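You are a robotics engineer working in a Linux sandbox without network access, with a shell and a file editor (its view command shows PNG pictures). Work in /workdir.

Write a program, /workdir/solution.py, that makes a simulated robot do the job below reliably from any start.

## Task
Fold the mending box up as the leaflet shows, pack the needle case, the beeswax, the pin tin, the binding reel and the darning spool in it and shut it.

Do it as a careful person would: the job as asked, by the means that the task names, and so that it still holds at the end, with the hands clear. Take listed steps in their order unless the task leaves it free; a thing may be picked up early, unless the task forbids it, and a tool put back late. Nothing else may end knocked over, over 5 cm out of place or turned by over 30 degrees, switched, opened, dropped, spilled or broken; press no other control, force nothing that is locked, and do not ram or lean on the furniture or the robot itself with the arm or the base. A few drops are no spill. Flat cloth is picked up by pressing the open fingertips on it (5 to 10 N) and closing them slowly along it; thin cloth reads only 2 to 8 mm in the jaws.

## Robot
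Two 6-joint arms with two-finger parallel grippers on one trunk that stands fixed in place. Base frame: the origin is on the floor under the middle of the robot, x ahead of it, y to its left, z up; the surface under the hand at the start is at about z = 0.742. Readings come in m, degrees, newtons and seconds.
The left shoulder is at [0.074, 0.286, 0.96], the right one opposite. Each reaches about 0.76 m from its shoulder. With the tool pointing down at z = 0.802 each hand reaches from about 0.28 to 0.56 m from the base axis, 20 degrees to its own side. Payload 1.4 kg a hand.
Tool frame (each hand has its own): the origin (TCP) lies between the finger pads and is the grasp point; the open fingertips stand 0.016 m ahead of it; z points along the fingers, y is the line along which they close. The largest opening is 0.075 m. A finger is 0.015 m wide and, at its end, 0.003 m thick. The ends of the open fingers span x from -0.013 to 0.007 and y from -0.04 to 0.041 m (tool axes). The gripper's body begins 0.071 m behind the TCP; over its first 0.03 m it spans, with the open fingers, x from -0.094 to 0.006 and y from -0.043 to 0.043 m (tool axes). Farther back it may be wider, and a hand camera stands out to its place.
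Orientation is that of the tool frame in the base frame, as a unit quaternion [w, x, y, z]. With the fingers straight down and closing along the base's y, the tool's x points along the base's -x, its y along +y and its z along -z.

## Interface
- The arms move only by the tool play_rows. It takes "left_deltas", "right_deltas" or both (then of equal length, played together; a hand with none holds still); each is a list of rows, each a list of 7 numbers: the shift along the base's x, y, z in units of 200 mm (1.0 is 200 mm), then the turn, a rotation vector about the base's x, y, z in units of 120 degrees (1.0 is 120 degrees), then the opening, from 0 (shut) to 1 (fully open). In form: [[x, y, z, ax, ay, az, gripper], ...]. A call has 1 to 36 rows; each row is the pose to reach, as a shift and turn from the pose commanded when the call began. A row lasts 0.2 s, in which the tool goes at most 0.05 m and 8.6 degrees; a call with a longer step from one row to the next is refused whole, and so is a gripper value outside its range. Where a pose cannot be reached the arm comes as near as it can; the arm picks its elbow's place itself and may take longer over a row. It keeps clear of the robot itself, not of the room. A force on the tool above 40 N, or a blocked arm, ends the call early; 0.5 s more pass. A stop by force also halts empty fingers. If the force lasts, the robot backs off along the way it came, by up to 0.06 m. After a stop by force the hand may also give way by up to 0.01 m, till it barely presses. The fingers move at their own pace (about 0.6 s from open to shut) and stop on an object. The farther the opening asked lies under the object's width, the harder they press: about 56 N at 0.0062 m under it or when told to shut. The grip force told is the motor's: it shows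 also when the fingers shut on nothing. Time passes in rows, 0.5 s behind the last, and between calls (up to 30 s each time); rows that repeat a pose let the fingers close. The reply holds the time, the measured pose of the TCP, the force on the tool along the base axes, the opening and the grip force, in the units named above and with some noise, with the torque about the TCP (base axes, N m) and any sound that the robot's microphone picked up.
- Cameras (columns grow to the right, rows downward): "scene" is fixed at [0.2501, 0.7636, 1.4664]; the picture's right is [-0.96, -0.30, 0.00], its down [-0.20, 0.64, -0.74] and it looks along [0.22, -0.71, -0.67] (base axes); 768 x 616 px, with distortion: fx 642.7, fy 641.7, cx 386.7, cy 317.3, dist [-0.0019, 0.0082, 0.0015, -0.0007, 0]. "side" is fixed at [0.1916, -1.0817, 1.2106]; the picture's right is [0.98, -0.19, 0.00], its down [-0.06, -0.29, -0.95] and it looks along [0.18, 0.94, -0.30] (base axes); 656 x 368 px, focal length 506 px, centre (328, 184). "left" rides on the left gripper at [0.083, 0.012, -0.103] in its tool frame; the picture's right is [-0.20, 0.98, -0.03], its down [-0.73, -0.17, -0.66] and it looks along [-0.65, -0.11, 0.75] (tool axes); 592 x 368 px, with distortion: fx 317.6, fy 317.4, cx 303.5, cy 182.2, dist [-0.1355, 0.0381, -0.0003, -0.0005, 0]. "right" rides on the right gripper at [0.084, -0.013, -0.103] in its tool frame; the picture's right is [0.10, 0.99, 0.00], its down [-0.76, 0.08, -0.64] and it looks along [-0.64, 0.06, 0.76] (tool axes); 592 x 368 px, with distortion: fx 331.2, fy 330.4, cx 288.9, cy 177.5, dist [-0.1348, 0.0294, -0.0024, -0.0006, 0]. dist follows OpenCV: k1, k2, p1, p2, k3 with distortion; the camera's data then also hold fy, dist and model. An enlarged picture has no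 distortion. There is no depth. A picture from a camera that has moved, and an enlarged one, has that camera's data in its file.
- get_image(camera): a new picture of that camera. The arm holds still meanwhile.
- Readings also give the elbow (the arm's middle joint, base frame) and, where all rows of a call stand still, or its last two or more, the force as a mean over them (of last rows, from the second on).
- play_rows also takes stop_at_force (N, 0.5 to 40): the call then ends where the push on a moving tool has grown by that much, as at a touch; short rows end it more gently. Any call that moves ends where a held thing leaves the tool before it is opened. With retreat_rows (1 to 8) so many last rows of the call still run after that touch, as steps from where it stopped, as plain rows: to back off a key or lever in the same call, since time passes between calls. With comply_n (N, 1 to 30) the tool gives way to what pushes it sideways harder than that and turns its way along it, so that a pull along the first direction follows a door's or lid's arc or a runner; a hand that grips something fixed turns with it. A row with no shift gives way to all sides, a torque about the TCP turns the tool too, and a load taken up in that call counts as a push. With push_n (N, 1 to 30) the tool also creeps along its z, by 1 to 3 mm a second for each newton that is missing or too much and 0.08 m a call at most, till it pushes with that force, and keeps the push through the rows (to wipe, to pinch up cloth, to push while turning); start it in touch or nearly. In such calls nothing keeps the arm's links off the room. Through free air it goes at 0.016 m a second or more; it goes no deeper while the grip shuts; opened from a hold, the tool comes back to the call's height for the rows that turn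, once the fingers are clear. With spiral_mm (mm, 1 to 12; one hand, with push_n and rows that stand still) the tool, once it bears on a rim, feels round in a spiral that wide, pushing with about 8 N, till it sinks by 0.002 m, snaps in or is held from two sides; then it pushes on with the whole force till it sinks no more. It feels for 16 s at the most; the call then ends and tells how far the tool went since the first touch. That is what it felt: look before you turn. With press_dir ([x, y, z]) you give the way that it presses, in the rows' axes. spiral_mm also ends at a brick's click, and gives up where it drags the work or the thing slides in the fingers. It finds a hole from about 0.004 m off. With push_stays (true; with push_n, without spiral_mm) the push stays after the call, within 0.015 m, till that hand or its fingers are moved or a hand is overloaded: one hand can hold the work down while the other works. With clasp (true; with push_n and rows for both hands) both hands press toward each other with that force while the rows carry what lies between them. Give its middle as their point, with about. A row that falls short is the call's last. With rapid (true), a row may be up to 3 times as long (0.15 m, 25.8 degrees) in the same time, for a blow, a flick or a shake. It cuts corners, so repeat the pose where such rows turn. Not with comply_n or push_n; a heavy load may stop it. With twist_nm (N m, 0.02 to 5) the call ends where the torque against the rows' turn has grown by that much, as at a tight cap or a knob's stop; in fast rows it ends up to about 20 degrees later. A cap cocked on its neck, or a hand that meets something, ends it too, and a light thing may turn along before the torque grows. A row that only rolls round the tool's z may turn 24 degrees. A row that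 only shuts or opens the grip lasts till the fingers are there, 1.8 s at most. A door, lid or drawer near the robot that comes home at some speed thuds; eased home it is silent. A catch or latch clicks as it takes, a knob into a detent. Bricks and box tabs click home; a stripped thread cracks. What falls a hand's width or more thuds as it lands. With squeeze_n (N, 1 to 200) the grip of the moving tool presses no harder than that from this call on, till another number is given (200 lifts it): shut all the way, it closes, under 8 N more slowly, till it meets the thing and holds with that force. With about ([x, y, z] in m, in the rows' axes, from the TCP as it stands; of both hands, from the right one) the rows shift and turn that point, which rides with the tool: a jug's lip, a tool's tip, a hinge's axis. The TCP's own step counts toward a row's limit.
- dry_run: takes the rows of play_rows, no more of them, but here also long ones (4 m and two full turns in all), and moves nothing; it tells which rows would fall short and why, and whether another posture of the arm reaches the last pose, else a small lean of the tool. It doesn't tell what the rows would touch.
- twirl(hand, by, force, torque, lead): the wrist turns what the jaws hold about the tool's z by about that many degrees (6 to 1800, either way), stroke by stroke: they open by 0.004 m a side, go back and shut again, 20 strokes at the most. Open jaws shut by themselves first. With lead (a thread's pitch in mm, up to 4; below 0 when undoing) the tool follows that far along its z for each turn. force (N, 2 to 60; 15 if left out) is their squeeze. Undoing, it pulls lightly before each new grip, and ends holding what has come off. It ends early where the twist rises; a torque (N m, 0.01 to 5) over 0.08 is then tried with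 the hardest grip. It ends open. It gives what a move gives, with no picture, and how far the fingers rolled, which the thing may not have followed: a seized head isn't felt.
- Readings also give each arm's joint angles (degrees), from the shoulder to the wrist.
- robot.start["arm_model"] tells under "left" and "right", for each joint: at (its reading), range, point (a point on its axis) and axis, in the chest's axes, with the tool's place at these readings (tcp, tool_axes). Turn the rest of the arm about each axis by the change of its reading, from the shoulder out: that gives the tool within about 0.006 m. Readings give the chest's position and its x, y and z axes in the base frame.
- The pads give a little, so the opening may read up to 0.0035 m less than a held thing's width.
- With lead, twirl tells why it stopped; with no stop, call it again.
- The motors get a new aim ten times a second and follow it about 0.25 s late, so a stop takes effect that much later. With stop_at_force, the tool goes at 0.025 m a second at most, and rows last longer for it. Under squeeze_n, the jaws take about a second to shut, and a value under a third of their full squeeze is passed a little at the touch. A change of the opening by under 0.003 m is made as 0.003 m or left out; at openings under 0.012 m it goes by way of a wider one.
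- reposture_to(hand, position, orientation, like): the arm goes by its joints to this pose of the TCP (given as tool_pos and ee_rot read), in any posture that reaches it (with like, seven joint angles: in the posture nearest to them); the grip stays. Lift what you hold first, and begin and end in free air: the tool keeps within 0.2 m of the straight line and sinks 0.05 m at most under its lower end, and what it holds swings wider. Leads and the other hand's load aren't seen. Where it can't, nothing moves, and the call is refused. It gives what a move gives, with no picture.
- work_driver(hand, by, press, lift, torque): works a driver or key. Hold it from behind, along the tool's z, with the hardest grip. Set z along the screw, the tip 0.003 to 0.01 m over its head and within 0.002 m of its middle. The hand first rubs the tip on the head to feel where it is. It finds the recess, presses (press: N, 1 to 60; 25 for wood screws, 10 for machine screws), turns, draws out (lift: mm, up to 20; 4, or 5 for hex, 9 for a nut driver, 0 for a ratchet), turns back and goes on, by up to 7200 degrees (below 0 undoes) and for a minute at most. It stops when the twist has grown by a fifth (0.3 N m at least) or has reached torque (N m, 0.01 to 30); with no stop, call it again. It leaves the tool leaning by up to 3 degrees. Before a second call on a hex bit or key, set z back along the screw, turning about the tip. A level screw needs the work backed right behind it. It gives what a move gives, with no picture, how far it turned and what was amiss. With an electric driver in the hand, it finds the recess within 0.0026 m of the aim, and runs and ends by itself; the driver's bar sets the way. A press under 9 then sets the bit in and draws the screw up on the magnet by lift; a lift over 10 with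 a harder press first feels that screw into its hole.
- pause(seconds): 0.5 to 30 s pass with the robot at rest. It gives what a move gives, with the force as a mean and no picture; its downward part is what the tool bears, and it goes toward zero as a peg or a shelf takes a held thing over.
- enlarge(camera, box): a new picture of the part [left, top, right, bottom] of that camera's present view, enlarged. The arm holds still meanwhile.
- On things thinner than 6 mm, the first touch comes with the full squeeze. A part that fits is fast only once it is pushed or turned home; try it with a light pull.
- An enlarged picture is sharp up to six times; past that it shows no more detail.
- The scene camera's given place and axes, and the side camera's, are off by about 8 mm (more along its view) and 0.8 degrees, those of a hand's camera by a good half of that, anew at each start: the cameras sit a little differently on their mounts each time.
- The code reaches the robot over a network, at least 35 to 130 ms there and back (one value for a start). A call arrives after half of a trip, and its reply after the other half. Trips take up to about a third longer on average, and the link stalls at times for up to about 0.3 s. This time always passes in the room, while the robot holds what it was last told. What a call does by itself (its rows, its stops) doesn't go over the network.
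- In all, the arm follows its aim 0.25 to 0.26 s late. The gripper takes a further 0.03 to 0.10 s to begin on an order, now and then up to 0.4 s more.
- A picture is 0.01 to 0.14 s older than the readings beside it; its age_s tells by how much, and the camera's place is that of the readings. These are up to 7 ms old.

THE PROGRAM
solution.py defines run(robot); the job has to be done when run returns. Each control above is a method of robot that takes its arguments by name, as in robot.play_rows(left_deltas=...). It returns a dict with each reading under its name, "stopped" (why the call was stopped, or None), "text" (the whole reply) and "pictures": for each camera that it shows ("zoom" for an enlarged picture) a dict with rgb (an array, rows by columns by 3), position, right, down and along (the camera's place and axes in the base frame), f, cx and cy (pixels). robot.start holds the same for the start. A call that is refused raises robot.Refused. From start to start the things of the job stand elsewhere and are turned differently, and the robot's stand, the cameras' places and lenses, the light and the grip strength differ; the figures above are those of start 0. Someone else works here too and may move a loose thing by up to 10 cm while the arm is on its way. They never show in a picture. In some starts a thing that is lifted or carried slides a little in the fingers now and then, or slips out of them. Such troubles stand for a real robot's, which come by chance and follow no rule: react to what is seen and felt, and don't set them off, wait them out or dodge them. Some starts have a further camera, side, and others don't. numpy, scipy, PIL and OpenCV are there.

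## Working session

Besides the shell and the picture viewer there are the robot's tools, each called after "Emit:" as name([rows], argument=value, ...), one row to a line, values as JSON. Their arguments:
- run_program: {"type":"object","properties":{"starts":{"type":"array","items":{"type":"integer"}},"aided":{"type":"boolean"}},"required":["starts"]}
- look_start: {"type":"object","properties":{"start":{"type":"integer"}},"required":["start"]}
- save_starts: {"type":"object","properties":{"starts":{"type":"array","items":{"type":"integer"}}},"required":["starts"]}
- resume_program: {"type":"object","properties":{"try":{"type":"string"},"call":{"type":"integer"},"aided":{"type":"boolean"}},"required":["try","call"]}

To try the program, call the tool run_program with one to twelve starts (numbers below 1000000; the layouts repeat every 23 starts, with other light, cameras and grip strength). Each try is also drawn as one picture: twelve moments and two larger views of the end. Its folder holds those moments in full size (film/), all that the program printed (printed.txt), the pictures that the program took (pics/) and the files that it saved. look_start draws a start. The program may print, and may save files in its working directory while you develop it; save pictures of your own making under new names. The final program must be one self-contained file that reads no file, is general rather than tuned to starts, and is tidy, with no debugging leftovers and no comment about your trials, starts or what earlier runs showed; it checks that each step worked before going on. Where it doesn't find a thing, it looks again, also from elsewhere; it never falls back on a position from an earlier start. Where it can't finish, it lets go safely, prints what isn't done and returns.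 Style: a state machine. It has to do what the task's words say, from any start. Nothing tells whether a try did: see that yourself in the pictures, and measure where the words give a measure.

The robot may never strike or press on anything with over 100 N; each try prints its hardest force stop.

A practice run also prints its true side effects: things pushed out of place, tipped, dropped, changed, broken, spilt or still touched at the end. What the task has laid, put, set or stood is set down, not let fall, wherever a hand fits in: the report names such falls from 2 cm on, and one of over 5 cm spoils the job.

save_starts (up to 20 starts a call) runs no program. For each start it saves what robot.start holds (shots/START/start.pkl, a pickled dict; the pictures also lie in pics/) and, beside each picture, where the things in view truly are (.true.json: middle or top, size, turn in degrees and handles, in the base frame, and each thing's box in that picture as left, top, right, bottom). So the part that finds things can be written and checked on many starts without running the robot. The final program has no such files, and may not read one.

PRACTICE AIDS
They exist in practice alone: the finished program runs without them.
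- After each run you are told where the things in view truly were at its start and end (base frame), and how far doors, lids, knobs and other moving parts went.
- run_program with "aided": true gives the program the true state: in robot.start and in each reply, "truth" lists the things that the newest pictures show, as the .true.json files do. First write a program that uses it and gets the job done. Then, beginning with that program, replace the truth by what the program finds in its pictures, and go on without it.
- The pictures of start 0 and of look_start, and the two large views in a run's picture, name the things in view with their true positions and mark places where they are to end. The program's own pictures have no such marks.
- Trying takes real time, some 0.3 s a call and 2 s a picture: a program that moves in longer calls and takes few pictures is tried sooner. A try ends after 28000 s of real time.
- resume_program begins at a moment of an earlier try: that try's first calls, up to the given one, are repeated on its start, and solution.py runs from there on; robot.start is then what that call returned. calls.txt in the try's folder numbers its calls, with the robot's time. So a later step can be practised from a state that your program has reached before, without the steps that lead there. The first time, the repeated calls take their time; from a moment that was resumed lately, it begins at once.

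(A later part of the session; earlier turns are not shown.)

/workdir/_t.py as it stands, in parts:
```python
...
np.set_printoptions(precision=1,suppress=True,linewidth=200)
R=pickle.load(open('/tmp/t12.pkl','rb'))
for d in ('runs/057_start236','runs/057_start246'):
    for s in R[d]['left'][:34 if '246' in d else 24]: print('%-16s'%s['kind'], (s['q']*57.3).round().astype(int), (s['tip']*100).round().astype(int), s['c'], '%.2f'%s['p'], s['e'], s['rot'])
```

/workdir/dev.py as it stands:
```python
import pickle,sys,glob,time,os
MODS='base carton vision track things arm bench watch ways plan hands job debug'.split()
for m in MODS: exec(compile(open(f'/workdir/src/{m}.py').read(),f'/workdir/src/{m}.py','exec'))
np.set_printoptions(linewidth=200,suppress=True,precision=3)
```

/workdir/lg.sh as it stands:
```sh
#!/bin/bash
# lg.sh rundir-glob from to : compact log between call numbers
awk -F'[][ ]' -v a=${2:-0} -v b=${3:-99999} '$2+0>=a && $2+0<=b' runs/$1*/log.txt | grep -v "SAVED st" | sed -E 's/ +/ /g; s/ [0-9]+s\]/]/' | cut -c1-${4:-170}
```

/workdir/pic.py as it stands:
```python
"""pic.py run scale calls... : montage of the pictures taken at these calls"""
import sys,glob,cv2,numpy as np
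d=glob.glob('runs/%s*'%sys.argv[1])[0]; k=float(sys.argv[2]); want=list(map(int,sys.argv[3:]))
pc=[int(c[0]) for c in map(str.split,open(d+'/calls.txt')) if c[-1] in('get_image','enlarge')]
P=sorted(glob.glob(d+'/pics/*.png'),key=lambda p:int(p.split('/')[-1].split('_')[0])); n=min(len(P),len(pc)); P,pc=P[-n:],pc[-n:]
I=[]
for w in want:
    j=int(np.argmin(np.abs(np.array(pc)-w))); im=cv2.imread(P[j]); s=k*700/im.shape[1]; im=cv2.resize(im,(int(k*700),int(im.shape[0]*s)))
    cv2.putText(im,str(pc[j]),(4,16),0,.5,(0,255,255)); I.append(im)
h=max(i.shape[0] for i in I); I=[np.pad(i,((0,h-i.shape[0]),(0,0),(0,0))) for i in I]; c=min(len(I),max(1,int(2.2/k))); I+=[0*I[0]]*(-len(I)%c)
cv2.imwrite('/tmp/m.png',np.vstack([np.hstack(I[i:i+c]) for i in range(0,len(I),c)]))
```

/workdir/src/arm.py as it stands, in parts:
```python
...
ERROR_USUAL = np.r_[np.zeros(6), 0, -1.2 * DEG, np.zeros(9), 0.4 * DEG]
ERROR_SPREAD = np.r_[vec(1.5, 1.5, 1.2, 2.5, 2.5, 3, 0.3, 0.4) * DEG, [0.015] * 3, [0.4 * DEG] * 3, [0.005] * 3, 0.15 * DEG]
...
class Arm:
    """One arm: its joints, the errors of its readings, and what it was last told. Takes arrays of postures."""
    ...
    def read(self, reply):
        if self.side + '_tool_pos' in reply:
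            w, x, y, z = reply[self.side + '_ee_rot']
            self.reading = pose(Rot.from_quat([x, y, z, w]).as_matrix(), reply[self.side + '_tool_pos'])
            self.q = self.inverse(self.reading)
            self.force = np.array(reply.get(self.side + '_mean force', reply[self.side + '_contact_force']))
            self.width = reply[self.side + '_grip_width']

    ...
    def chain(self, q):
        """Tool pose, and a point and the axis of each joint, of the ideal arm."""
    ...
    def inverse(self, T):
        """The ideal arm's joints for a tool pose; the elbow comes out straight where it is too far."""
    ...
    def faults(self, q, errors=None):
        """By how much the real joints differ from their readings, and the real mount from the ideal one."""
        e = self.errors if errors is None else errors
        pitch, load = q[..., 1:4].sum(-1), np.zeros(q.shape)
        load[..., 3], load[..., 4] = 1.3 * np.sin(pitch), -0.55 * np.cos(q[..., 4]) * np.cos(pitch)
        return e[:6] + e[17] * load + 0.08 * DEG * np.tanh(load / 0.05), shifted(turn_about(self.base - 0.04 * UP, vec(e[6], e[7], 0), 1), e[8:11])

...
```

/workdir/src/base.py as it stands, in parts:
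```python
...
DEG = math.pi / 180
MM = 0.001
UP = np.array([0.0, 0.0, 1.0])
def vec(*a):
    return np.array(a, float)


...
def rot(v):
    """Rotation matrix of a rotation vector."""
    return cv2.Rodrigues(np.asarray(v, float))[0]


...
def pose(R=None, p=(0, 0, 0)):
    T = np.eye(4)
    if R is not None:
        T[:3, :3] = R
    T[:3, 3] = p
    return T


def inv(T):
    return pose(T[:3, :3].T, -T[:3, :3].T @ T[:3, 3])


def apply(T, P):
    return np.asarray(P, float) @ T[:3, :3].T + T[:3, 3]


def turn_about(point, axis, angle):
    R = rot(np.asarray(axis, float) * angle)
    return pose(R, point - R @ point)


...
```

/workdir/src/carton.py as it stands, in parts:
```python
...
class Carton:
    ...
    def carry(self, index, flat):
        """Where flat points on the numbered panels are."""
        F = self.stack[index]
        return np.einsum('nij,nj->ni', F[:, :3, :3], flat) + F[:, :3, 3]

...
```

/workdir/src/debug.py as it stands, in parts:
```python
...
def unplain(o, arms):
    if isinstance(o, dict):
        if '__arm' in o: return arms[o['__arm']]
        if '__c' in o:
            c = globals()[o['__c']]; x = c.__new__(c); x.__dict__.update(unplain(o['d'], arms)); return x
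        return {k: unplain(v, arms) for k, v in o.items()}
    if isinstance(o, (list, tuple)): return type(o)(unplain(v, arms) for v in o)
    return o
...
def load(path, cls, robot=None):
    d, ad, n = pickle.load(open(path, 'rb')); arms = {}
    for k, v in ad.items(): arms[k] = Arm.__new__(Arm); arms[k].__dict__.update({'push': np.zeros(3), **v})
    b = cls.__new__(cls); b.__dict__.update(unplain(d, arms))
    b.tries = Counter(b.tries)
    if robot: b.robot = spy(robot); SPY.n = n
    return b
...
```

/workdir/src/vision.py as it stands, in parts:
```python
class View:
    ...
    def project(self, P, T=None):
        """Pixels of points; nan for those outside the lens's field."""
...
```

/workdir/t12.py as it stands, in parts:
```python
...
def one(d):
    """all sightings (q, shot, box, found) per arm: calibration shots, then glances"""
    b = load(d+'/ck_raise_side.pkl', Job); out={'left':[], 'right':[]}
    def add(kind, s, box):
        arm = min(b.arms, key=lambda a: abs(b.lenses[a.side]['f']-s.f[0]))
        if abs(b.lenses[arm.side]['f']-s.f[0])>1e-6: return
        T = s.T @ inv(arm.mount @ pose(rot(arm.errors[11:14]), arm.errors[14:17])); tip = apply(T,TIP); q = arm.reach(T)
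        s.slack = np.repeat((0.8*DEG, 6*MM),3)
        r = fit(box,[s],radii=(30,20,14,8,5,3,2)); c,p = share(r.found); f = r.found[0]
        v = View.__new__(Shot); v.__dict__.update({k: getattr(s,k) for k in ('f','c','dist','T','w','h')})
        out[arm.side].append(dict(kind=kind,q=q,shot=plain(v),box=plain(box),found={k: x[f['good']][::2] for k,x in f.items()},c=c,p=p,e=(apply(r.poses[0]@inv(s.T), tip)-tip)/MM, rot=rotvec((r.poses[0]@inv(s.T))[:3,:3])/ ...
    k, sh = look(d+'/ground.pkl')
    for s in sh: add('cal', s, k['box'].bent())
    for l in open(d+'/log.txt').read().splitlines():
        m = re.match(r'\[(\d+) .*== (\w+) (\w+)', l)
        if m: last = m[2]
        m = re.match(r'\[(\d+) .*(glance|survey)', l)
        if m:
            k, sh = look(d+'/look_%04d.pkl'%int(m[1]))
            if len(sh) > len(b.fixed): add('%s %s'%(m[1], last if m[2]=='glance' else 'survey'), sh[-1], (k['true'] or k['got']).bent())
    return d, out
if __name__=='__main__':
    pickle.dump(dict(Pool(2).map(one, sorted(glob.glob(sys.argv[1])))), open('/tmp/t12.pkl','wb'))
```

```bash
cd /workdir && cat > t13.py <<'EOF'
from dev import *
from multiprocessing import Pool
R=pickle.load(open('/tmp/t12.pkl','rb'))
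def jac(arm,q):
    T,p,a = arm.chain(q)
    return np.concatenate([np.cross(a, T[...,None,:3,3]-p), a],-1).swapaxes(-1,-2)
def model(arm,q,e,kind,L=.15):
    off,_ = arm.faults(q,e); M = turn_about(arm.base - 0.04 * UP, vec(e[6], e[7], 0), 1)
    T = arm.chain(q+off)[0]; sh = e[8:11]
    if kind=='shift': T[...,:3,3]+=sh; return M@T
    def step(q):
        dq = np.linalg.solve(jac(arm,q), np.broadcast_to(np.r_[sh,0,0,0],q.shape)[...,None])[...,0]
        size = np.abs(dq).max(-1) if 'norm' not in kind else np.linalg.norm(dq,axis=-1)
        s = np.minimum(1, L/np.maximum(size,1e-9))[...,None]
        return dq*s, s
    if kind.startswith('scaled'): T[...,:3,3]+=sh*step(q)[1]; return M@T
    if kind.startswith('fwd'): return M@arm.chain(q+off+step(q)[0])[0]
    if kind.startswith('inv'):
        qt = q+off
        for _ in range(6): qt = q+off+step(qt)[0]
        return M@arm.chain(qt)[0]
def data(d,side):
    b = load(d+'/ck_raise_side.pkl', Job); arm=getattr(b,side)
    S=[s for s in R[d][side] if s['p']>.88 and s['c']>70]
    for s in S:
        s['v']=unplain(s['shot'],{}); c=unplain(s['box'],{}); s['P']=apply(inv(b.off), c.carry(s['found']['index'],s['found']['flat']))
    return b,arm,S
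def solve(d,side,kind,L=.15):
    b,arm,S=data(d,side); Q=np.array([s['q'] for s in S])
    def miss(x):
        e=ERROR_USUAL+x*ERROR_SPREAD; C=model(arm,Q,e,kind,L)@arm.mount@pose(rot(e[11:14]),e[14:17])
        return [np.nan_to_num(((s['v'].project(s['P'],T)-s['found']['pixel'])*s['found']['normal']).sum(1),nan=9) for s,T in zip(S,C)]
    x=least_squares(lambda x: np.r_[np.concatenate(miss(x))/3,x*.3], (arm.errors-ERROR_USUAL)/ERROR_SPREAD, loss='soft_l1').x
    r=np.array([np.sqrt((m**2).mean()) for m in miss(x)])
    return ERROR_USUAL+x*ERROR_SPREAD, r
if __name__=='__main__':
    for d in ('057_start236','057_start246','057_start229','057_start239','056_start220','057_start228'):
        jobs=[('runs/'+d,'left',k,L) for k,L in (('shift',0),('scaled',.15),('fwd',.15),('inv',.15),('fwd',.2),('inv',.2),('fwdnorm',.2),('invnorm',.2))]
        print(d, ' | '.join('%s %.2f: %.2f %.1f'%(j[2],j[3],r.mean(),r.max()) for j,(e,r) in zip(jobs,Pool(2).starmap(solve,jobs))))
EOF
time python3 t13.py
```

```text
057_start236 shift 0.00: 2.53 5.5 | scaled 0.15: 1.61 2.9 | fwd 0.15: 1.64 2.8 | inv 0.15: 1.52 2.7 | fwd 0.20: 2.08 3.8 | inv 0.20: 1.80 3.1 | fwdnorm 0.20: 1.71 2.8 | invnorm 0.20: 1.54 2.7
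057_start246 shift 0.00: 3.14 8.7 | scaled 0.15: 1.13 2.6 | fwd 0.15: 1.11 2.4 | inv 0.15: 1.35 3.2 | fwd 0.20: 1.53 4.5 | inv 0.20: 1.30 2.8 | fwdnorm 0.20: 1.17 2.8 | invnorm 0.20: 1.27 2.8
057_start229 shift 0.00: 1.53 6.5 | scaled 0.15: 1.18 3.1 | fwd 0.15: 1.09 2.7 | inv 0.15: 1.24 2.8 | fwd 0.20: 1.36 3.5 | inv 0.20: 1.40 4.5 | fwdnorm 0.20: 1.10 2.5 | invnorm 0.20: 1.28 2.6
057_start239 shift 0.00: 1.19 3.7 | scaled 0.15: 1.13 3.6 | fwd 0.15: 1.11 3.5 | inv 0.15: 1.18 3.7 | fwd 0.20: 1.14 3.5 | inv 0.20: 1.21 3.8 | fwdnorm 0.20: 1.11 3.5 | invnorm 0.20: 1.18 3.8
056_start220 shift 0.00: 1.13 3.2 | scaled 0.15: 1.16 3.0 | fwd 0.15: 1.10 2.6 | inv 0.15: 1.16 3.0 | fwd 0.20: 1.08 2.6 | inv 0.20: 1.15 3.1 | fwdnorm 0.20: 1.08 2.5 | invnorm 0.20: 1.14 3.0
057_start228 shift 0.00: 0.87 2.2 | scaled 0.15: 0.87 2.2 | fwd 0.15: 0.87 2.2 | inv 0.15: 0.87 2.2 | fwd 0.20: 0.87 2.2 | inv 0.20: 0.87 2.2 | fwdnorm 0.20: 0.87 2.2 | invnorm 0.20: 0.87 2.2
real	0m44.514s
user	1m25.129s
sys	0m0.506s
```

```bash
cd /workdir && python3 - <<'EOF'
s=open('t13.py').read()
s=s.replace("    if kind.startswith('inv'):","""    if kind.startswith('ik'):
        T[...,:3,3]+=sh; dq=arm.inverse(T)-q-off; dq=(dq+np.pi)%(2*np.pi)-np.pi
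        size = np.abs(dq).max(-1) if 'norm' not in kind else np.linalg.norm(dq,axis=-1)
        return M@arm.chain(q+off+dq*np.minimum(1,L/size)[...,None])[0]
    if kind.startswith('dls'):
        J=jac(arm,q); dq=(J.swapaxes(-1,-2)@np.linalg.solve(J@J.swapaxes(-1,-2)+L*L*np.eye(6),np.broadcast_to(np.r_[sh,0,0,0],q.shape)[...,None]))[...,0]
        return M@arm.chain(q+off+dq)[0]
    if kind.startswith('inv'):""")
s=s[:s.index("if __name__")]+'''if __name__=='__main__':
    ds=('057_start236','057_start246','057_start229','056_start223','056_start220')
    for k,L in eval(sys.argv[1]):
        out=Pool(2).starmap(solve,[('runs/'+d,'left',k,L) for d in ds])
        print('%-12s %.3f'%(k,L), ' | '.join('%.2f %.1f'%(r.mean(),r.max()) for e,r in out), ' sum %.2f'%sum(r.mean() for e,r in out))
'''
open('t13.py','w').write(s)
EOF
time python3 t13.py "[(k,L) for k in ('scaled','fwd','ik') for L in (.1,.12,.135,.15)]+[(k+'norm',L) for k in ('scaled','fwd','ik') for L in (.12,.15,.175,.2)]+[('dls',L) for L in (.02,.05,.1)]"
```

```text
scaled       0.100 1.76 3.0 | 2.05 4.2 | 1.71 4.2 | 1.14 2.1 | 1.48 3.6  sum 8.13
scaled       0.120 1.61 2.7 | 1.53 3.0 | 1.44 3.5 | 0.89 1.4 | 1.28 3.7  sum 6.74
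scaled       0.135 1.57 2.8 | 1.25 2.4 | 1.28 3.3 | 0.83 1.3 | 1.20 3.5  sum 6.14
scaled       0.150 1.61 2.9 | 1.13 2.6 | 1.18 3.1 | 0.77 1.1 | 1.16 3.0  sum 5.85
fwd          0.100 1.84 3.0 | 2.10 5.4 | 1.60 3.8 | 1.10 1.8 | 1.42 3.3  sum 8.07
fwd          0.120 1.67 2.8 | 1.57 4.1 | 1.32 3.2 | 0.80 1.2 | 1.21 3.5  sum 6.58
fwd          0.135 1.62 2.8 | 1.29 3.1 | 1.16 2.9 | 0.63 0.9 | 1.14 3.2  sum 5.84
fwd          0.150 1.64 2.8 | 1.11 2.4 | 1.09 2.7 | 0.69 0.9 | 1.10 2.6  sum 5.65
ik           0.100 1.82 3.2 | 2.23 5.6 | 1.60 3.8 | 1.29 2.4 | 1.39 3.4  sum 8.33
ik           0.120 1.62 2.7 | 1.71 4.5 | 1.33 3.2 | 1.00 1.7 | 1.21 3.4  sum 6.87
ik           0.135 1.52 2.7 | 1.41 3.5 | 1.20 3.0 | 0.85 1.3 | 1.15 2.9  sum 6.13
ik           0.150 1.50 2.7 | 1.22 2.1 | 1.14 2.7 | 0.70 1.0 | 1.12 2.9  sum 5.68
scalednorm   0.120 1.91 3.6 | 2.54 5.8 | 1.82 4.9 | 1.44 3.0 | 1.52 4.2  sum 9.24
scalednorm   0.150 1.63 2.8 | 1.79 3.8 | 1.43 3.5 | 1.10 1.7 | 1.27 3.7  sum 7.22
scalednorm   0.175 1.59 2.8 | 1.36 2.8 | 1.23 3.2 | 0.89 1.2 | 1.18 3.3  sum 6.25
scalednorm   0.200 1.69 2.9 | 1.27 3.0 | 1.15 2.9 | 0.75 1.1 | 1.14 2.9  sum 5.99
fwdnorm      0.120 1.93 3.4 | 2.56 7.1 | 1.73 4.4 | 1.41 2.7 | 1.47 3.7  sum 9.10
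fwdnorm      0.150 1.69 2.8 | 2.01 5.4 | 1.31 3.2 | 1.04 1.6 | 1.21 3.4  sum 7.26
fwdnorm      0.175 1.64 2.8 | 1.32 3.0 | 1.12 2.8 | 0.78 1.3 | 1.12 2.9  sum 5.98
fwdnorm      0.200 1.71 2.8 | 1.17 2.8 | 1.10 2.5 | 0.60 0.9 | 1.08 2.5  sum 5.66
iknorm       0.120 1.90 3.6 | 2.60 6.5 | 1.73 4.5 | 1.53 3.4 | 1.43 3.6  sum 9.19
iknorm       0.150 1.63 2.7 | 1.85 4.7 | 1.34 3.1 | 1.16 2.0 | 1.20 3.3  sum 7.18
iknorm       0.175 1.51 2.7 | 1.41 3.1 | 1.16 2.8 | 0.91 1.3 | 1.13 2.9  sum 6.13
iknorm       0.200 1.54 2.7 | 1.22 2.8 | 1.15 2.5 | 0.83 1.3 | 1.09 2.9  sum 5.84
dls          0.020 2.45 5.5 | 2.57 7.9 | 1.62 8.2 | 0.57 1.1 | 1.15 3.8  sum 8.37
dls          0.050 2.45 5.6 | 2.29 7.4 | 1.33 3.4 | 0.63 1.2 | 1.32 3.6  sum 8.02
dls          0.100 2.85 5.4 | 2.36 6.8 | 1.95 5.7 | 0.83 1.4 | 1.96 6.7  sum 9.96
real	2m16.561s
user	4m26.343s
sys	0m1.485s
```

```bash
cd /workdir && cat > t14.py <<'EOF'
from t13 import *
if __name__=='__main__':
    jobs=[(d,s,'scaled',.155) for d in R for s in ('left','right')]
    out=Pool(2).starmap(solve,jobs); pickle.dump((jobs,out),open('/tmp/t14.pkl','wb'))
    for side in ('left','right'):
        E=np.array([e for j,(e,r) in zip(jobs,out) if j[1]==side])
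        X=np.c_[E[:,:6]/DEG,np.ones(len(E))]; Y=E[:,8:11]/MM
        A=np.linalg.lstsq(X,Y,rcond=None)[0]; print(side,'\n',A.T,'resid',(Y-X@A).std(0),'raw',Y.std(0)); print('mean',E[:,:8].mean(0)/DEG,'std',E[:,:8].std(0)/DEG, E[:,17].mean()/DEG, E[:,17].std()/DEG, E[:,11:14].std(0)/DEG, E[:,14:17].std(0)/MM)
    O=np.array([apply(load(d+'/ck_raise_side.pkl', Job).off, vec(.06,0,.78))-vec(.06,0,.78) for d in R])/MM; print('frame', O.mean(0), O.std(0))
    # shift against the error at the start posture
    import glob
    for j,(e,r) in list(zip(jobs,out))[:48:3]:
        n=int(j[0][-3:])%23; st=pickle.load(open('shots/%d/start.pkl'%n,'rb')); arm=Arm(j[1],st)
        print(j[0][-3:],j[1],arm.reading[:3,3],(arm.chain(arm.q)[0]-arm.chain(arm.q+e[:6]*(0,0,0,1,1,1))[0])[:3,3]/MM, e[8:11]/MM, e[:6]/DEG)
EOF
time python3 t14.py
```

```text
left 
 [[ 0.822  0.318  5.126  4.227 -0.319  0.099  0.667]
 [ 7.774  0.023 -0.356 -0.256 -3.416  0.534  0.014]
 [-0.251 -0.802  0.89  -0.501 -0.447  0.118  1.245]] resid [0.519 0.955 0.974] raw [13.814  3.732  2.259]
mean [-0.039  0.828  0.212  0.162 -0.227 -0.028  0.069 -0.855] std [0.405 0.316 0.439 3.094 1.335 1.897 0.215 0.328] 0.5434979832243181 0.11379043807388796 [0.225 0.247 0.184] [2.736 2.42  5.156]
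right 
 [[ 5.428  0.913  5.502  3.99  -1.42   0.012  0.223]
 [-6.94   0.076  3.097  0.014  3.181 -0.702 -1.725]
 [-0.073  0.843  2.109 -1.014 -0.234 -0.201  1.094]] resid [0.786 1.026 1.89 ] raw [9.641 3.114 2.81 ]
mean [-0.068  1.134  0.034  0.148 -0.124 -1.005 -0.115 -0.911] std [0.481 0.587 0.373 2.144 1.358 2.389 0.366 0.442] 0.41362508111165686 0.2090918207107887 [0.274 0.281 0.203] [2.809 3.452 5.419]
frame [-0.39  -4.417 -0.668] [8.49  7.491 4.521]
216 left [0.305 0.135 1.018] [11.509 -3.957 -2.529] [15.42   1.783 -0.254] [ 0.003  0.942  0.434  2.823 -0.887 -0.545]
217 right [ 0.357 -0.166  0.945] [-23.113  -8.943   3.321] [-24.175   5.927  12.875] [-0.945  0.922  0.377 -6.001 -0.383 -1.838]
219 left [0.264 0.068 0.991] [ 4.861 -8.809 -0.983] [ 8.291 -2.993 -2.586] [-0.104  1.186 -0.005  1.955  0.54  -2.709]
220 right [ 0.246 -0.483  0.991] [ 2.029  2.363 -0.602] [-3.837  0.902  2.76 ] [ 0.044  1.884 -0.841 -0.044  1.212  0.653]
222 left [0.262 0.072 0.999] [ 3.657  2.992 -1.13 ] [2.367 2.21  0.342] [-0.486  1.02   0.406 -0.231 -2.275 -3.253]
223 right [ 0.389 -0.421  0.942] [-3.85   4.773  0.442] [0.184 1.79  2.706] [ 0.322  1.56   0.682 -1.22   1.165 -0.005]
225 left [0.316 0.103 0.954] [ 3.115  3.352 -0.823] [0.968 2.88  0.102] [-0.285  1.266 -0.307  0.316 -1.274  1.28 ]
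226 right [ 0.344 -0.196  0.959] [ 3.597  9.757 -0.743] [7.506 2.942 2.517] [ 0.524  1.028  0.039  1.358  2.024 -3.177]
228 left [0.291 0.266 0.952] [-2.831 -1.99   0.523] [-0.706 -1.671  0.473] [-0.058  0.841  0.303 -0.645  0.394 -1.532]
229 right [ 0.372 -0.456  0.951] [-0.174 -4.043  0.07 ] [ 7.588 -6.332  6.257] [ 0.238  1.148  0.555  0.035 -0.131  4.732]
233 left [0.251 0.109 1.019] [ 2.494 -3.772 -0.419] [ 4.199  2.265 -0.385] [ 0.466  0.761 -0.39   1.089  0.568  0.519]
234 right [ 0.326 -0.071  0.947] [ 5.908  5.139 -1.207] [10.146 -0.672  1.198] [-0.045  2.51   0.116  1.736 -0.049 -1.203]
236 left [0.385 0.21  0.951] [18.172 -0.409 -3.956] [26.857  4.183  0.01 ] [ 0.173  0.246  1.507  4.375 -0.741  2.403]
237 right [ 0.366 -0.465  0.942] [-10.113   3.463   1.548] [-8.915  0.787  3.626] [-0.131  1.73   0.217 -2.624 -0.073  1.327]
246 left [0.347 0.335 0.971] [27.079 -3.114 -6.707] [31.461 -7.38  -1.385] [ 0.194  0.666  0.613  6.458  1.74  -1.009]
247 right [ 0.239 -0.488  0.989] [ 4.443 -9.481 -0.52 ] [13.559 -3.973  2.055] [-0.372  1.082  0.025  2.804 -2.405 -4.447]
real	0m31.419s
user	1m0.412s
sys	0m0.336s
```

```bash
cd /workdir && grep -n "def shifted" -A4 src/base.py; grep -n "faults\|errors\[" src/*.py | grep -v "^src/[px].py" | cut -c1-160; sed -n '/    def balls/,/^class Rig/p' src/arm.py; ./lg.sh 057_start246 880 1130 200 | grep -v "   \."
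```

```text
68:def shifted(T, d):
69-    return pose(T[:3, :3], T[:3, 3] + np.asarray(d, float))
70-
71-
72-def backed(T, distance):
src/arm.py:94:    def faults(self, q, errors=None):
src/arm.py:103:        off, M = self.faults(q, errors)
src/arm.py:109:        q = self.inverse(inv(self.faults(self.q)[1]) @ T)
src/arm.py:110:        return q - self.faults(q - self.faults(q)[0])[0]
src/bench.py:46:        shelf = box_distance(B[..., :3] - arm.errors[8:11], (-0.3, -0.5, 0), (0.16, 0.5, 0.865))
src/hands.py:8:Step = namedtuple('Step', 'script options worked dwell pin', defaults=((), 0, None))
src/watch.py:140:                log('cal', arm.side, len(sightings), rms, arm.errors[:8] / DEG, arm.errors[8:11] / MM, arm.errors[11:14] / DEG, arm.errors[14:1
src/ways.py:7:Station = namedtuple('Station', 'phase T gap box touch push', defaults=((), np.zeros(3)))
    def balls(self, q, gap):
        """Balls that cover the whole arm in the base frame, the upper arm's first."""
        return np.concatenate([self.link_balls(q), self.hand_balls(self.true_chain(q)[0], gap)], -2)


class Rig:
[884] grip 28.2 [47.95 28.77 17.26]
[888] glance 706 0.94 ERR 0.2mm 0.7 
[897] == pack beeswax left yaw=90 tilt=0 play=18 yaw=90 tilt=0 slot=(-46, -27) turn=120 0.82 0.9
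[899] item beeswax None [0. 0. 0.]
[906] grip 44.2 [44.53 28.2 20.29]
[910] glance 706 0.94 ERR 0.1mm 0.7 
[921] == pack pin tin left yaw=135 tilt=0 play=18 yaw=0 tilt=0 slot=(46, -27) turn=0 0.99 0.75
[928] grip 0.0 [38.39 38.39 21.21]
[928] STUCK pack the items the fingers missed the pin tin
[928] SAVED clear_hands
[933] survey (0.354 0.448 -66) 738 0.88 ERR 0.2mm 0.7 
[935] == pack pin tin left yaw=60 tilt=0 play=18 yaw=0 tilt=0 slot=(46, -27) turn=300 0.99 0.73
[948] grip 38.1 [38.39 38.39 21.22]
[952] glance 682 0.94 ERR 0.2mm 0.7 
[961] == pack binding reel left yaw=105 tilt=0 play=18 yaw=0 tilt=0 slot=(46, 31) turn=0 0.57 0.74
[968] grip 40.0 [38.8 38.8 20.42]
[970] REPLY ['stopped in row 8 (left hand): the held thing left the tool; the commanded pose is now the measured one']
[970] STUCK pack the items the move was cut short: stopped in row 8 (left hand): the held thing left the tool; the commanded pose is now the measured one
[978] survey (0.354 0.448 -66) 735 0.88 ERR 0.3mm 0.7 
[980] item binding reel None [0. 0. 0.]
[982] item binding reel None [0. 0. 0.]
[984] item binding reel None [0. 0. 0.]
[986] item binding reel None [0. 0. 0.]
[988] item binding reel None [0. 0. 0.]
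[988] == pack darning spool left yaw=105 tilt=0 play=18 yaw=0 tilt=0 slot=(-46, 31) turn=300 0.94 0.96
[998] grip 30.4 [30.68 30.68 30.68]
[1002] glance 673 0.92 ERR 0.2mm 0.7 
[1013] item binding reel None [0. 0. 0.]
[1015] item binding reel None [0. 0. 0.]
[1017] item binding reel None [0. 0. 0.]
[1018] astray left [21.63 5.24] [ 2.15 -0.98 1.13]
[1021] item binding reel None [0. 0. 0.]
[1022] astray left [23.22 5.72] [0. 0. 0.]
[1025] item binding reel None [0. 0. 0.]
[1025] STUCK pack the items the binding reel is nowhere to be seen
[1028] survey (0.353 0.450 -65) 725 0.87 ERR 0.9mm 0.0 
[1030] item binding reel None [0. 0. 0.]
[1032] item binding reel None [0. 0. 0.]
[1034] item binding reel None [0. 0. 0.]
[1035] astray left [6.67 2.49] [0. 0. 0.]
[1038] item binding reel None [0. 0. 0.]
[1039] astray left [9.91 2.87] [0. 0. 0.]
[1042] item binding reel 1/0.6 [ 81.31 -387.72 -9.27]
[1042] place [ 0.3 0.28 -94.95] 0.44 10.61 0.03
[1042] == carrying left panel=sideL along=-40 twist=0 skew=-20 flip=-1 0.79
[1046] glance 813 0.88 ERR 1.1mm 0.0 
[1054] . grip err [-1.09 -2.02 0.41] F 0.0 w 2.2 
[1060] survey (0.300 0.280 -95) 672 0.87 ERR 0.6mm 0.2 
[1060] == pack binding reel right yaw=150 tilt=-30 play=18 yaw=0 tilt=-30 slot=(46, 31) turn=0 0.9 0.6
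[1062] item binding reel None [0. 0. 0.]
[1064] item binding reel None [0. 0. 0.]
[1064] STUCK pack the items the binding reel has been moved
[1067] survey (0.300 0.279 -95) 657 0.85 ERR 0.6mm 0.2 
[1069] item binding reel None [0. 0. 0.]
[1071] item binding reel None [0. 0. 0.]
[1073] item binding reel None [0. 0. 0.]
[1076] item binding reel None [0. 0. 0.]
[1078] item binding reel None [0. 0. 0.]
[1078] STUCK pack the items the binding reel is nowhere to be seen
[1081] survey (0.300 0.280 -95) 657 0.85 ERR 0.5mm 0.2 
[1083] item binding reel None [0. 0. 0.]
[1085] item binding reel None [0. 0. 0.]
[1087] item binding reel None [0. 0. 0.]
[1090] item binding reel None [0. 0. 0.]
[1092] item binding reel None [0. 0. 0.]
[1092] STUCK pack the items the binding reel is nowhere to be seen
[1095] survey (0.300 0.280 -95) 666 0.86 ERR 0.5mm 0.2 
[1097] item binding reel None [0. 0. 0.]
[1099] item binding reel None [0. 0. 0.]
[1101] item binding reel None [0. 0. 0.]
[1104] item binding reel None [0. 0. 0.]
[1106] item binding reel None [0. 0. 0.]
[1106] STUCK pack the items the binding reel is nowhere to be seen
[1109] survey (0.300 0.279 -95) 659 0.86 ERR 0.6mm 0.2 
[1111] item binding reel None [0. 0. 0.]
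[1113] item binding reel None [0. 0. 0.]
[1115] item binding reel None [0. 0. 0.]
[1118] item binding reel None [0. 0. 0.]
[1120] item binding reel None [0. 0. 0.]
[1120] STUCK pack the items the binding reel is nowhere to be seen
[1122] END | TRUE [0.297, 0.274, 0.732] -95.0 0 earL=89.5 earR=89.5 front=89.4 inner=98.7 rearL=88.3 sideL=88.9 sideR=89.6 top=80.2 wingL=87.6
```

```bash
cd /workdir && cat src/things.py
```

```text
# ---------------------------------------------------------------------------------------------
# The table and the things on it
# ---------------------------------------------------------------------------------------------

CELL, CORNER = 5 * MM, vec(0, -0.6)
CELLS = np.moveaxis(np.mgrid[:200, :290], 0, -1) * CELL + CORNER
BOARD, TALL = 9 * MM, 0.35


def distances(cells):
    """How far each cell is from the marked ones; below 0 among them."""
    return (ndimage.distance_transform_edt(~cells) - ndimage.distance_transform_edt(cells)) * CELL if cells.any() else np.ones(cells.shape)


def lookup(field, P):
    i, j = np.moveaxis(np.clip(np.round((P[..., :2] - CORNER) / CELL), 0, np.subtract(field.shape, 1)).astype(int), -1, 0)
    return field[i, j]


class Ground:
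    """Maps of the distance to the table's edge, to the board and to whatever else stands about."""

    def __init__(self, blank=None, shots=()):
        self.edge = self.taken = self.board = self.tall = np.ones(CELLS.shape[:2])
        if shots:
            self.map(blank, shots)

    def map(self, blank, shots):
        """The table is what has the tint that is seen beside the flat blank."""
        P = np.dstack([CELLS, np.full(CELLS.shape[:2], blank.T[2, 3])])
        off = panel_gaps(blank.stack, np.dstack([P, 0 * P[..., 0]])).min(-1)
        votes, weights = np.zeros((2,) + off.shape)
        for shot in shots:
            steep = (shot.T[2, 3] - P[..., 2]) / np.linalg.norm(shot.T[:3, 3] - P, axis=2)
            shown = shot.shows(P.reshape(-1, 3), shot.T).reshape(off.shape) & (steep > 0.25)
            L = np.log((sample(shot.colour, shot.project(P)) + 5) / (shot.white + 5))
            warmth, beside = L[..., 0] - L[..., 2], shown & (off > 0.015) & (off < 0.05)
            if beside.sum() > 300:
                warmth /= np.percentile(warmth[beside], 60)
                votes += shown * steep ** 3 * ((warmth > 0.5) & (warmth < 2.2))
                weights += shown * steep ** 3
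        bare = ndimage.binary_propagation(off < 0.012, mask=ndimage.binary_opening((votes > 0.5 * weights) | (off < 0.012), iterations=3))
        top = cv2.fillConvexPoly(np.zeros(off.shape, np.uint8), cv2.convexHull(cv2.findNonZero(bare.astype(np.uint8))), 1) > 0
        self.edge = distances(~top)
        taken = ndimage.binary_opening((weights > 0) & ~bare & ((self.edge > 0.015) | (CELLS[..., 0] > 0.55)) & (CELLS[..., 0] > 0.22), iterations=3)
        self.taken = self.tall = distances(ndimage.binary_propagation(distances(taken) < -0.03, mask=taken))

    def mark_board(self, items):
        """What the items stand on is the board, which is low."""
        far = cdist(CELLS.reshape(-1, 2), [(9, 9)] + [item.T[:2, 3] for item in items]).min(1).reshape(self.taken.shape)
        board = ndimage.binary_propagation(far < 0.035, mask=(self.taken < 0) & (self.edge > 0.015) & (far < 0.2))
        self.board, self.tall = distances(board), distances((self.taken < 0) & ~board)


# A mark is a part known by its colour: its width and its two ends as parts of the size, its hues and its least saturation.
Mark = namedtuple('Mark', 'width low high hues saturation')
Kind = namedtuple('Kind', 'size round marks')
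LABEL, THREAD = Mark(0.72, 1, 1, None, None), Mark(0.93, 0.1, 0.9, (-26, 16), 0.3)
KINDS = {'needle case': Kind((50, 30, 18), False, [Mark(1, 0, 1, (98, 182), 0.22)]),
         'beeswax': Kind((45, 28.5, 20.5), False, [Mark(0.94, 0.05, 0.95, (26, 58), 0.42)]),
         'pin tin': Kind((38, 38, 21), True, [Mark(0.98, 0.65, 1, (187, 243), 0.32)]),
         'binding reel': Kind((38, 38, 20), True, [LABEL]),
         'darning spool': Kind((30, 30, 30), True, [Mark(0.98, 0, 1, (-26, 46), 0.22), THREAD])}
COMPASS = level_axes(np.arange(16) * math.pi / 8)[0][:, :2]


class Item:
    """A thing to pack: the pose of the middle of its foot, and its size in m."""

    def __init__(self, name, T, scale=1.0):
        self.name, self.round, self.T, self.scale = name, KINDS[name].round, T, scale
        self.size = vec(*KINDS[name].size) * MM * scale

    def placed(self, T):
        return Item(self.name, T, self.scale)

    def prism(self, ring, heights):
        return apply(self.T, np.vstack([np.c_[ring, np.full(len(ring), z)] for z in heights]))

    def ring(self):
        return COMPASS if self.round else COMPASS / np.abs(COMPASS).max(1, keepdims=True)

    @cached_property
    def balls(self):
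        P = self.prism(self.ring() * (self.size[:2] / 2 - 4 * MM), np.linspace(4 * MM, self.size[2] - 4 * MM, 3))
        return np.c_[P, np.full(len(P), 5 * MM)]

    def extents(self, shot, mark):
        """How far the mark reaches in the picture in each direction of the compass."""
        ring = self.ring()
        if mark is THREAD:
            x, y, _ = apply(inv(self.T), shot.T[:3, 3])
            ring = level_axes(math.atan2(y, x) + np.linspace(-1.3, 1.3, 11))[0][:, :2]
        U = shot.project(self.prism(ring * self.size[:2] * mark.width / 2, vec(mark.low, mark.high) * self.size[2]))
        return np.nan_to_num(np.clip(U, 0, (shot.w, shot.h)) @ COMPASS.T).max(0)


def patches(shot, mark, density):
    """The extents of each patch that has the mark's colour; `density` is in pixels per m."""
    hue, saturation, value = cv2.split(cv2.cvtColor((shot.colour / shot.white).astype(np.float32), cv2.COLOR_RGB2HSV))
    if mark is LABEL:
        around = cv2.morphologyEx(value, cv2.MORPH_OPEN, np.ones((int(0.05 * density),) * 2))
        peak = cv2.dilate(value, np.ones((int(0.008 * density) | 1,) * 2))
        masks = [(2 * value > peak + around) & (peak > 2 * around) & (around < 0.55) & (saturation < 0.25)]
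    else:
        tinted = ((hue - mark.hues[0]) % 360 < np.ptp(mark.hues)) & (value > 0.08)
        masks = [tinted & (saturation > mark.saturation + more) for more in (0, 0.1, 0.2)]
    found = []
    for mask in masks:
        mask = cv2.morphologyEx(cv2.morphologyEx(mask.astype(np.uint8), cv2.MORPH_CLOSE, np.ones((3, 3))), cv2.MORPH_OPEN, np.ones((3, 3)))
        outlines = cv2.findContours(mask, cv2.RETR_LIST, cv2.CHAIN_APPROX_SIMPLE)[0]
        found += [(c[:, 0] @ COMPASS.T).max(0) + 0.6 for c in outlines if -cv2.contourArea(c, True) > max(12, (0.008 * density) ** 2)]
    return found


def find_item(name, shots, table, level, near=None):
    """An item as the shots show it, or None. `level` gives the height of whatever lies under a point, or None off the table."""
    def fitted(sightings, place, yaw):
        def model(x):
            return Item(name, pose(rot(UP * x[3]), place + x[:3] * MM), 1 + 0.04 * x[4])

        def misses(x):
            item = model(x)
            off = [(item.extents(shot, mark) - seen) / (density * MM + 0.5) for shot, mark, seen, density in sightings]
            return np.r_[np.concatenate(off), x[2] / 1.5, 2 * x[4], x[3] * 50 * kind.round]

        result = least_squares(misses, vec(0, 0, 0, yaw, 0), method='lm', max_nfev=60)
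        return np.sqrt((result.fun ** 2).mean()), model(result.x), sightings

    def agreeing(item):
        return list({s[0]: s for _, other, (s,) in reversed(offers) if apart(item.T, other.T)[0] < 0.015}.values())

    def doubt(offer):
        return offer[0] - 0.5 * len(agreeing(offer[1])) + (near is not None and min(4 * np.linalg.norm(offer[1].T[:3, 3] - near), 1))

    kind, offers = KINDS[name], []
    for shot, mark in itertools.product(shots, kind.marks):
        eye = shot.T[:3, 3]
        drop = eye[2] - table - BOARD - kind.size[2] * MM * (mark.low + mark.high) / 2
        for seen in patches(shot, mark, shot.f[0] * max(-shot.rays([shot.w / 2, shot.h / 2])[0, 2], 0.3) / drop):
            ray = shot.rays(seen @ COMPASS / 8)[0]
            place = eye + ray * drop / max(-ray[2], 0.05)
            density = shot.f[0] / np.linalg.norm(place - eye)
            if level(place) and 0.5 < 2 * seen.mean() / density / (kind.size[0] * MM) < 2:
                offers += [fitted([(shot, mark, seen, density)], vec(*place[:2], level(place)), yaw) for yaw in np.arange(1 if kind.round else 10) * 18 * DEG]
    offers = sorted((offer for offer in offers if offer[0] < 1.5), key=lambda offer: offer[0])
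    if min(map(doubt, offers), default=9) < 1.15:
        best = min(offers, key=doubt)[1]
        r = fitted(agreeing(best), best.T[:3, 3], heading(best.T)); r[1].note = '%d/%.1f' % (len(r[2]), r[0]); return r[1]  #D
        return fitted(agreeing(best), best.T[:3, 3], heading(best.T))[1]
```

```bash
cd /workdir && sed -n 40,75p src/base.py && sed -n '/    def hand_balls/,/    def balls/p' src/arm.py && cat src/bench.py
```

```text
    if R is not None:
        T[:3, :3] = R
    T[:3, 3] = p
    return T


def inv(T):
    return pose(T[:3, :3].T, -T[:3, :3].T @ T[:3, 3])


def apply(T, P):
    return np.asarray(P, float) @ T[:3, :3].T + T[:3, 3]


def turn_about(point, axis, angle):
    R = rot(np.asarray(axis, float) * angle)
    return pose(R, point - R @ point)


def blend(A, B, t):
    return pose(rot(rotvec(B[:3, :3] @ A[:3, :3].T) * t) @ A[:3, :3], A[:3, 3] + t * (B[:3, 3] - A[:3, 3]))


def apart(A, B):
    """Distance and angle between two poses."""
    return np.linalg.norm(A[:3, 3] - B[:3, 3]), np.linalg.norm(rotvec(B[:3, :3] @ A[:3, :3].T))


def shifted(T, d):
    return pose(T[:3, :3], T[:3, 3] + np.asarray(d, float))


def backed(T, distance):
    return shifted(T, -distance * T[:3, 2])


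    def hand_balls(self, T, gap):
        local = self.shape[:, :3] + np.multiply.outer(gap, self.shape[:, 4:] * (0, 1, 0))
        P = local @ np.swapaxes(T[..., :3, :3], -1, -2) + T[..., None, :3, 3]
        return np.concatenate([P, 0 * P[..., :1] + self.shape[:, 3:4]], -1)

    def link_balls(self, q):
        _, p, axes = self.true_chain(q)
        p, axes = np.moveaxis(p, -2, 0), np.moveaxis(axes, -2, 0)
        bulge = 0.05 * np.cross(p[3] - p[2], axes[2]) / self.lengths[2]
        links = [(p[j] + t * (p[j + 1] - p[j]), 0.048) for j in (1, 2) for t in np.linspace(0, 1, 6)]
        links += [(p[2] + t * (p[3] - p[2]) + (1 - t) * bulge, 0.04) for t in (0.25, 0.5)]
        links += [(p[4] + 0.06 * self.mirror * axes[4], 0.038), ((p[3] + p[4]) / 2 + 0.02 * self.mirror * axes[4], 0.04)]
        return np.stack([np.concatenate([P, 0 * P[..., :1] + radius], -1) for P, radius in links], -2)

    def balls(self, q, gap):


# ---------------------------------------------------------------------------------------------
# The bench: what is known about the surroundings, and safe travel through them
# ---------------------------------------------------------------------------------------------

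PARKING = [vec(swing, -28, 114, 70, 90, 0) * DEG for swing in (-45, -62, -25, -80, 0, 22)]


class Bench(Rig):
    def __init__(self, robot):
        super().__init__(robot)
        self.random = np.random.default_rng(1)
        self.fixed = {name: View(pic) for name, pic in robot.start['pictures'].items() if name in ('scene', 'side')}
        self.lenses = {arm.side: robot.start['pictures'][arm.side] for arm in self.arms}
        for arm in self.arms:
            arm.parking = sorted(PARKING, key=lambda q: self.hidden_by(arm.balls(q, OPEN)))
        self.table = 0.742
        self.box, self.ground = None, Ground()
        self.white, self.items = {}, {}
        self.mind()

    def contains(self, point):
        return (np.abs(apply(inv(self.box.T), point)[:2]) < vec(HALF_W, HALF_D) * MM).all()

    def loose_items(self):
        return [item for item in self.items.values() if not self.contains(item.T[:3, 3])]

    def mind(self, but=None):
        """Keep clear of all items outside the carton but the named one."""
        self.things = np.vstack([vec(9, 9, 9, 0)] + [item.balls for item in self.loose_items() if item.name != but])

    def adopt(self, box):
        """Take this for the carton's state; what is in it goes along."""
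        M = box.T @ inv(self.box.T)
        self.items.update({name: item.placed(M @ item.T) for name, item in self.items.items() if self.contains(item.T[:3, 3])})
        self.box = box

    def hidden_by(self, balls):
        """How much of the space in front of the robot the balls hide from the scene camera, in steps of 2 percent."""
        P = np.mgrid[0.2:0.65:0.03, -0.3:0.5:0.03, 0.75:0.86:0.1].reshape(3, -1).T
        return round(50 * behind(balls, P, self.fixed['scene'].T[:3, 3]).mean())

    def own_room(self, arm, B):
        """The least room between an arm's balls and the robot's trunk or its own shoulder. A pose that is only commanded needs it too."""
        shelf = box_distance(B[..., :3] - arm.errors[8:11], (-0.3, -0.5, 0), (0.16, 0.5, 0.865))
        trunk = np.minimum(shelf, np.hypot(B[..., 0] + 0.02, B[..., 1]) - 0.06) - B[..., 3]
        hand, shoulder = B[..., LINKS:, :], B[..., :4, :] + vec(0, 0, -0.04, 0.012) * np.eye(4)[:, :1]
        own = np.linalg.norm(hand[..., None, :3] - shoulder[..., None, :, :3], axis=-1) - hand[..., 3:] - shoulder[..., None, :, 3]
        return np.minimum(trunk[..., 3:].min(-1), own.min((-1, -2)))

    def room(self, arm, B):
        """The same, with the things that stand about."""
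        height = B[..., 2] - self.table
        about = np.minimum(np.maximum(lookup(self.ground.tall, B), height - TALL), np.maximum(lookup(self.ground.board, B), height - BOARD) + 0.025) - B[..., 3]
        low = height - B[..., 3] < 0.08
        about[low] = np.minimum(about[low], ball_gap(B[low][:, None], self.things) + 0.014)
        return np.minimum(self.own_room(arm, B), about.min(-1))

    def clearances(self, arm, Q, gap):
        """For each posture, the arm's room from what stands about, from the other arm, the table and the carton."""
        other = self.other(arm)
        others = np.vstack([other.balls(q, other.gap) for q in (other.q, other.goal + other.lean(other.goal, other.push))])
        B = np.concatenate([arm.balls(Q, gap), arm.balls(Q, arm.gap)[:, LINKS:LINKS + FINGERS]], 1)
        return np.stack([self.room(arm, B), ball_gap(B, others), (B[..., 2] - B[..., 3]).min(-1) - self.table,
                         panel_gaps(self.box.stack, B).min((1, 2)) if self.box else np.ones(len(Q))], 1)

    def travel(self, arm, q, gap=None, margin=0.025):
        """Take an arm to joint readings q, round everything in its way."""
        gap = arm.gap if gap is None else gap
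        ends = np.array([arm.goal, q])
        least = np.minimum(self.clearances(arm, ends, gap) - 2 * MM, margin)

        def passable(a, b):
            P = np.linspace(a, b, int(np.abs(b - a) @ vec(0.55, 0.55, 0.4, 0.22, 0.2, 0.13) / 0.015) + 2)
            needed = np.minimum(margin, least + 0.06 * np.abs(P[:, None] - ends).max(2, keepdims=True)).min(1)
            return all((self.clearances(arm, P[k], gap) >= needed[k]).all() for k in (slice(1, None, 8), slice(None)))

        def raised(p, height, back=0):
            return np.clip(arm.reach(shifted(backed(arm.true_chain(p)[0], back), UP * height)), arm.low, arm.high)

        def routes():
            yield [q]
            for height in (0.04, 0.09, 0.15):
                yield [raised(arm.goal, height), raised(q, height), q]
                ups = [raised(p, *self.random.uniform(-0.03, 0.12, 2)) for p in (arm.goal, q)]
                via = np.mean(ups, 0) + self.random.uniform() * (PARKING[0] - np.mean(ups, 0)) * (0, 1, 1, 0, 0, 0)
                via = np.clip(via + self.random.normal(size=6) * (5 + tries / 10) * DEG, arm.low, arm.high)
                yield [[via, q], [ups[0], via, ups[1], q], [via, ups[1], q], [ups[0], via, q]][tries % 4]

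        route = next((route for route in routes() if all(passable(a, b) for a, b in zip([arm.goal] + route, route))), None)
        if route is None:
            raise Stuck('no free way for the %s arm' % arm.side)
        self.play({arm: [(p, gap, np.zeros(3)) for p in route]}, 0.22, 40)
        if np.greater(apart(arm.T, arm.aim), (0.008, 2 * DEG)).any():
            log('   astray', arm.side, np.divide(apart(arm.T, arm.aim), (MM, DEG)), arm.bias / MM)  #D
            self.take(self.robot.pause(seconds=0.5))
            arm.restart()
            self.play({arm: [(q, gap, np.zeros(3))]})

    def park(self, *arms, clear_of=()):
        """Stand the arms aside where they hide least, clear of each other and of these sets of balls."""
        for arm in arms + arms[:-1]:
            other = self.other(arm)
            balls = np.vstack([other.balls(other.goal, other.gap), *clear_of])
            q = max(arm.parking, key=lambda q: min(ball_gap(arm.balls(q, OPEN), balls), 0.06))
            if np.abs(arm.goal - q).max() > DEG:
                self.travel(arm, q)

    def vantage(self, arm, point, distance, bearing=None):
        """A posture from which the hand's camera looks down on the point, if wished from this bearing; or None."""
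        Q = self.random.uniform(vec(-30, -20, 35, -30, 40, -112), vec(85, 80, 140, 84, 140, 112), (40000, 6)) * DEG
        C = arm.camera(Q)
        toward = point - C[:, :3, 3]
        far = np.linalg.norm(toward, axis=1)
        toward /= far[:, None]
        wish = -UP if bearing is None else -unit(UP + 0.7 * level_axes(bearing)[0])
        cost = 3 * np.abs(np.log(far / distance)) + 2 * np.linalg.norm(toward - wish, axis=1) + 0.4 * np.abs(Q - arm.goal).max(1)
        centred = np.where((toward * C[:, :3, 2]).sum(1) > 0.97)[0]
        Q = Q[centred[np.argsort(cost[centred])[:150]]]
        Q = Q[self.clearances(arm, Q, OPEN).min(1) > 0.035] if len(Q) else Q
        return Q[0] if len(Q) else None
```

```bash
cd /workdir && python3 pic.py 057_start246 0.7 963 979 980 982 984 988
```

```text
(no output)
```

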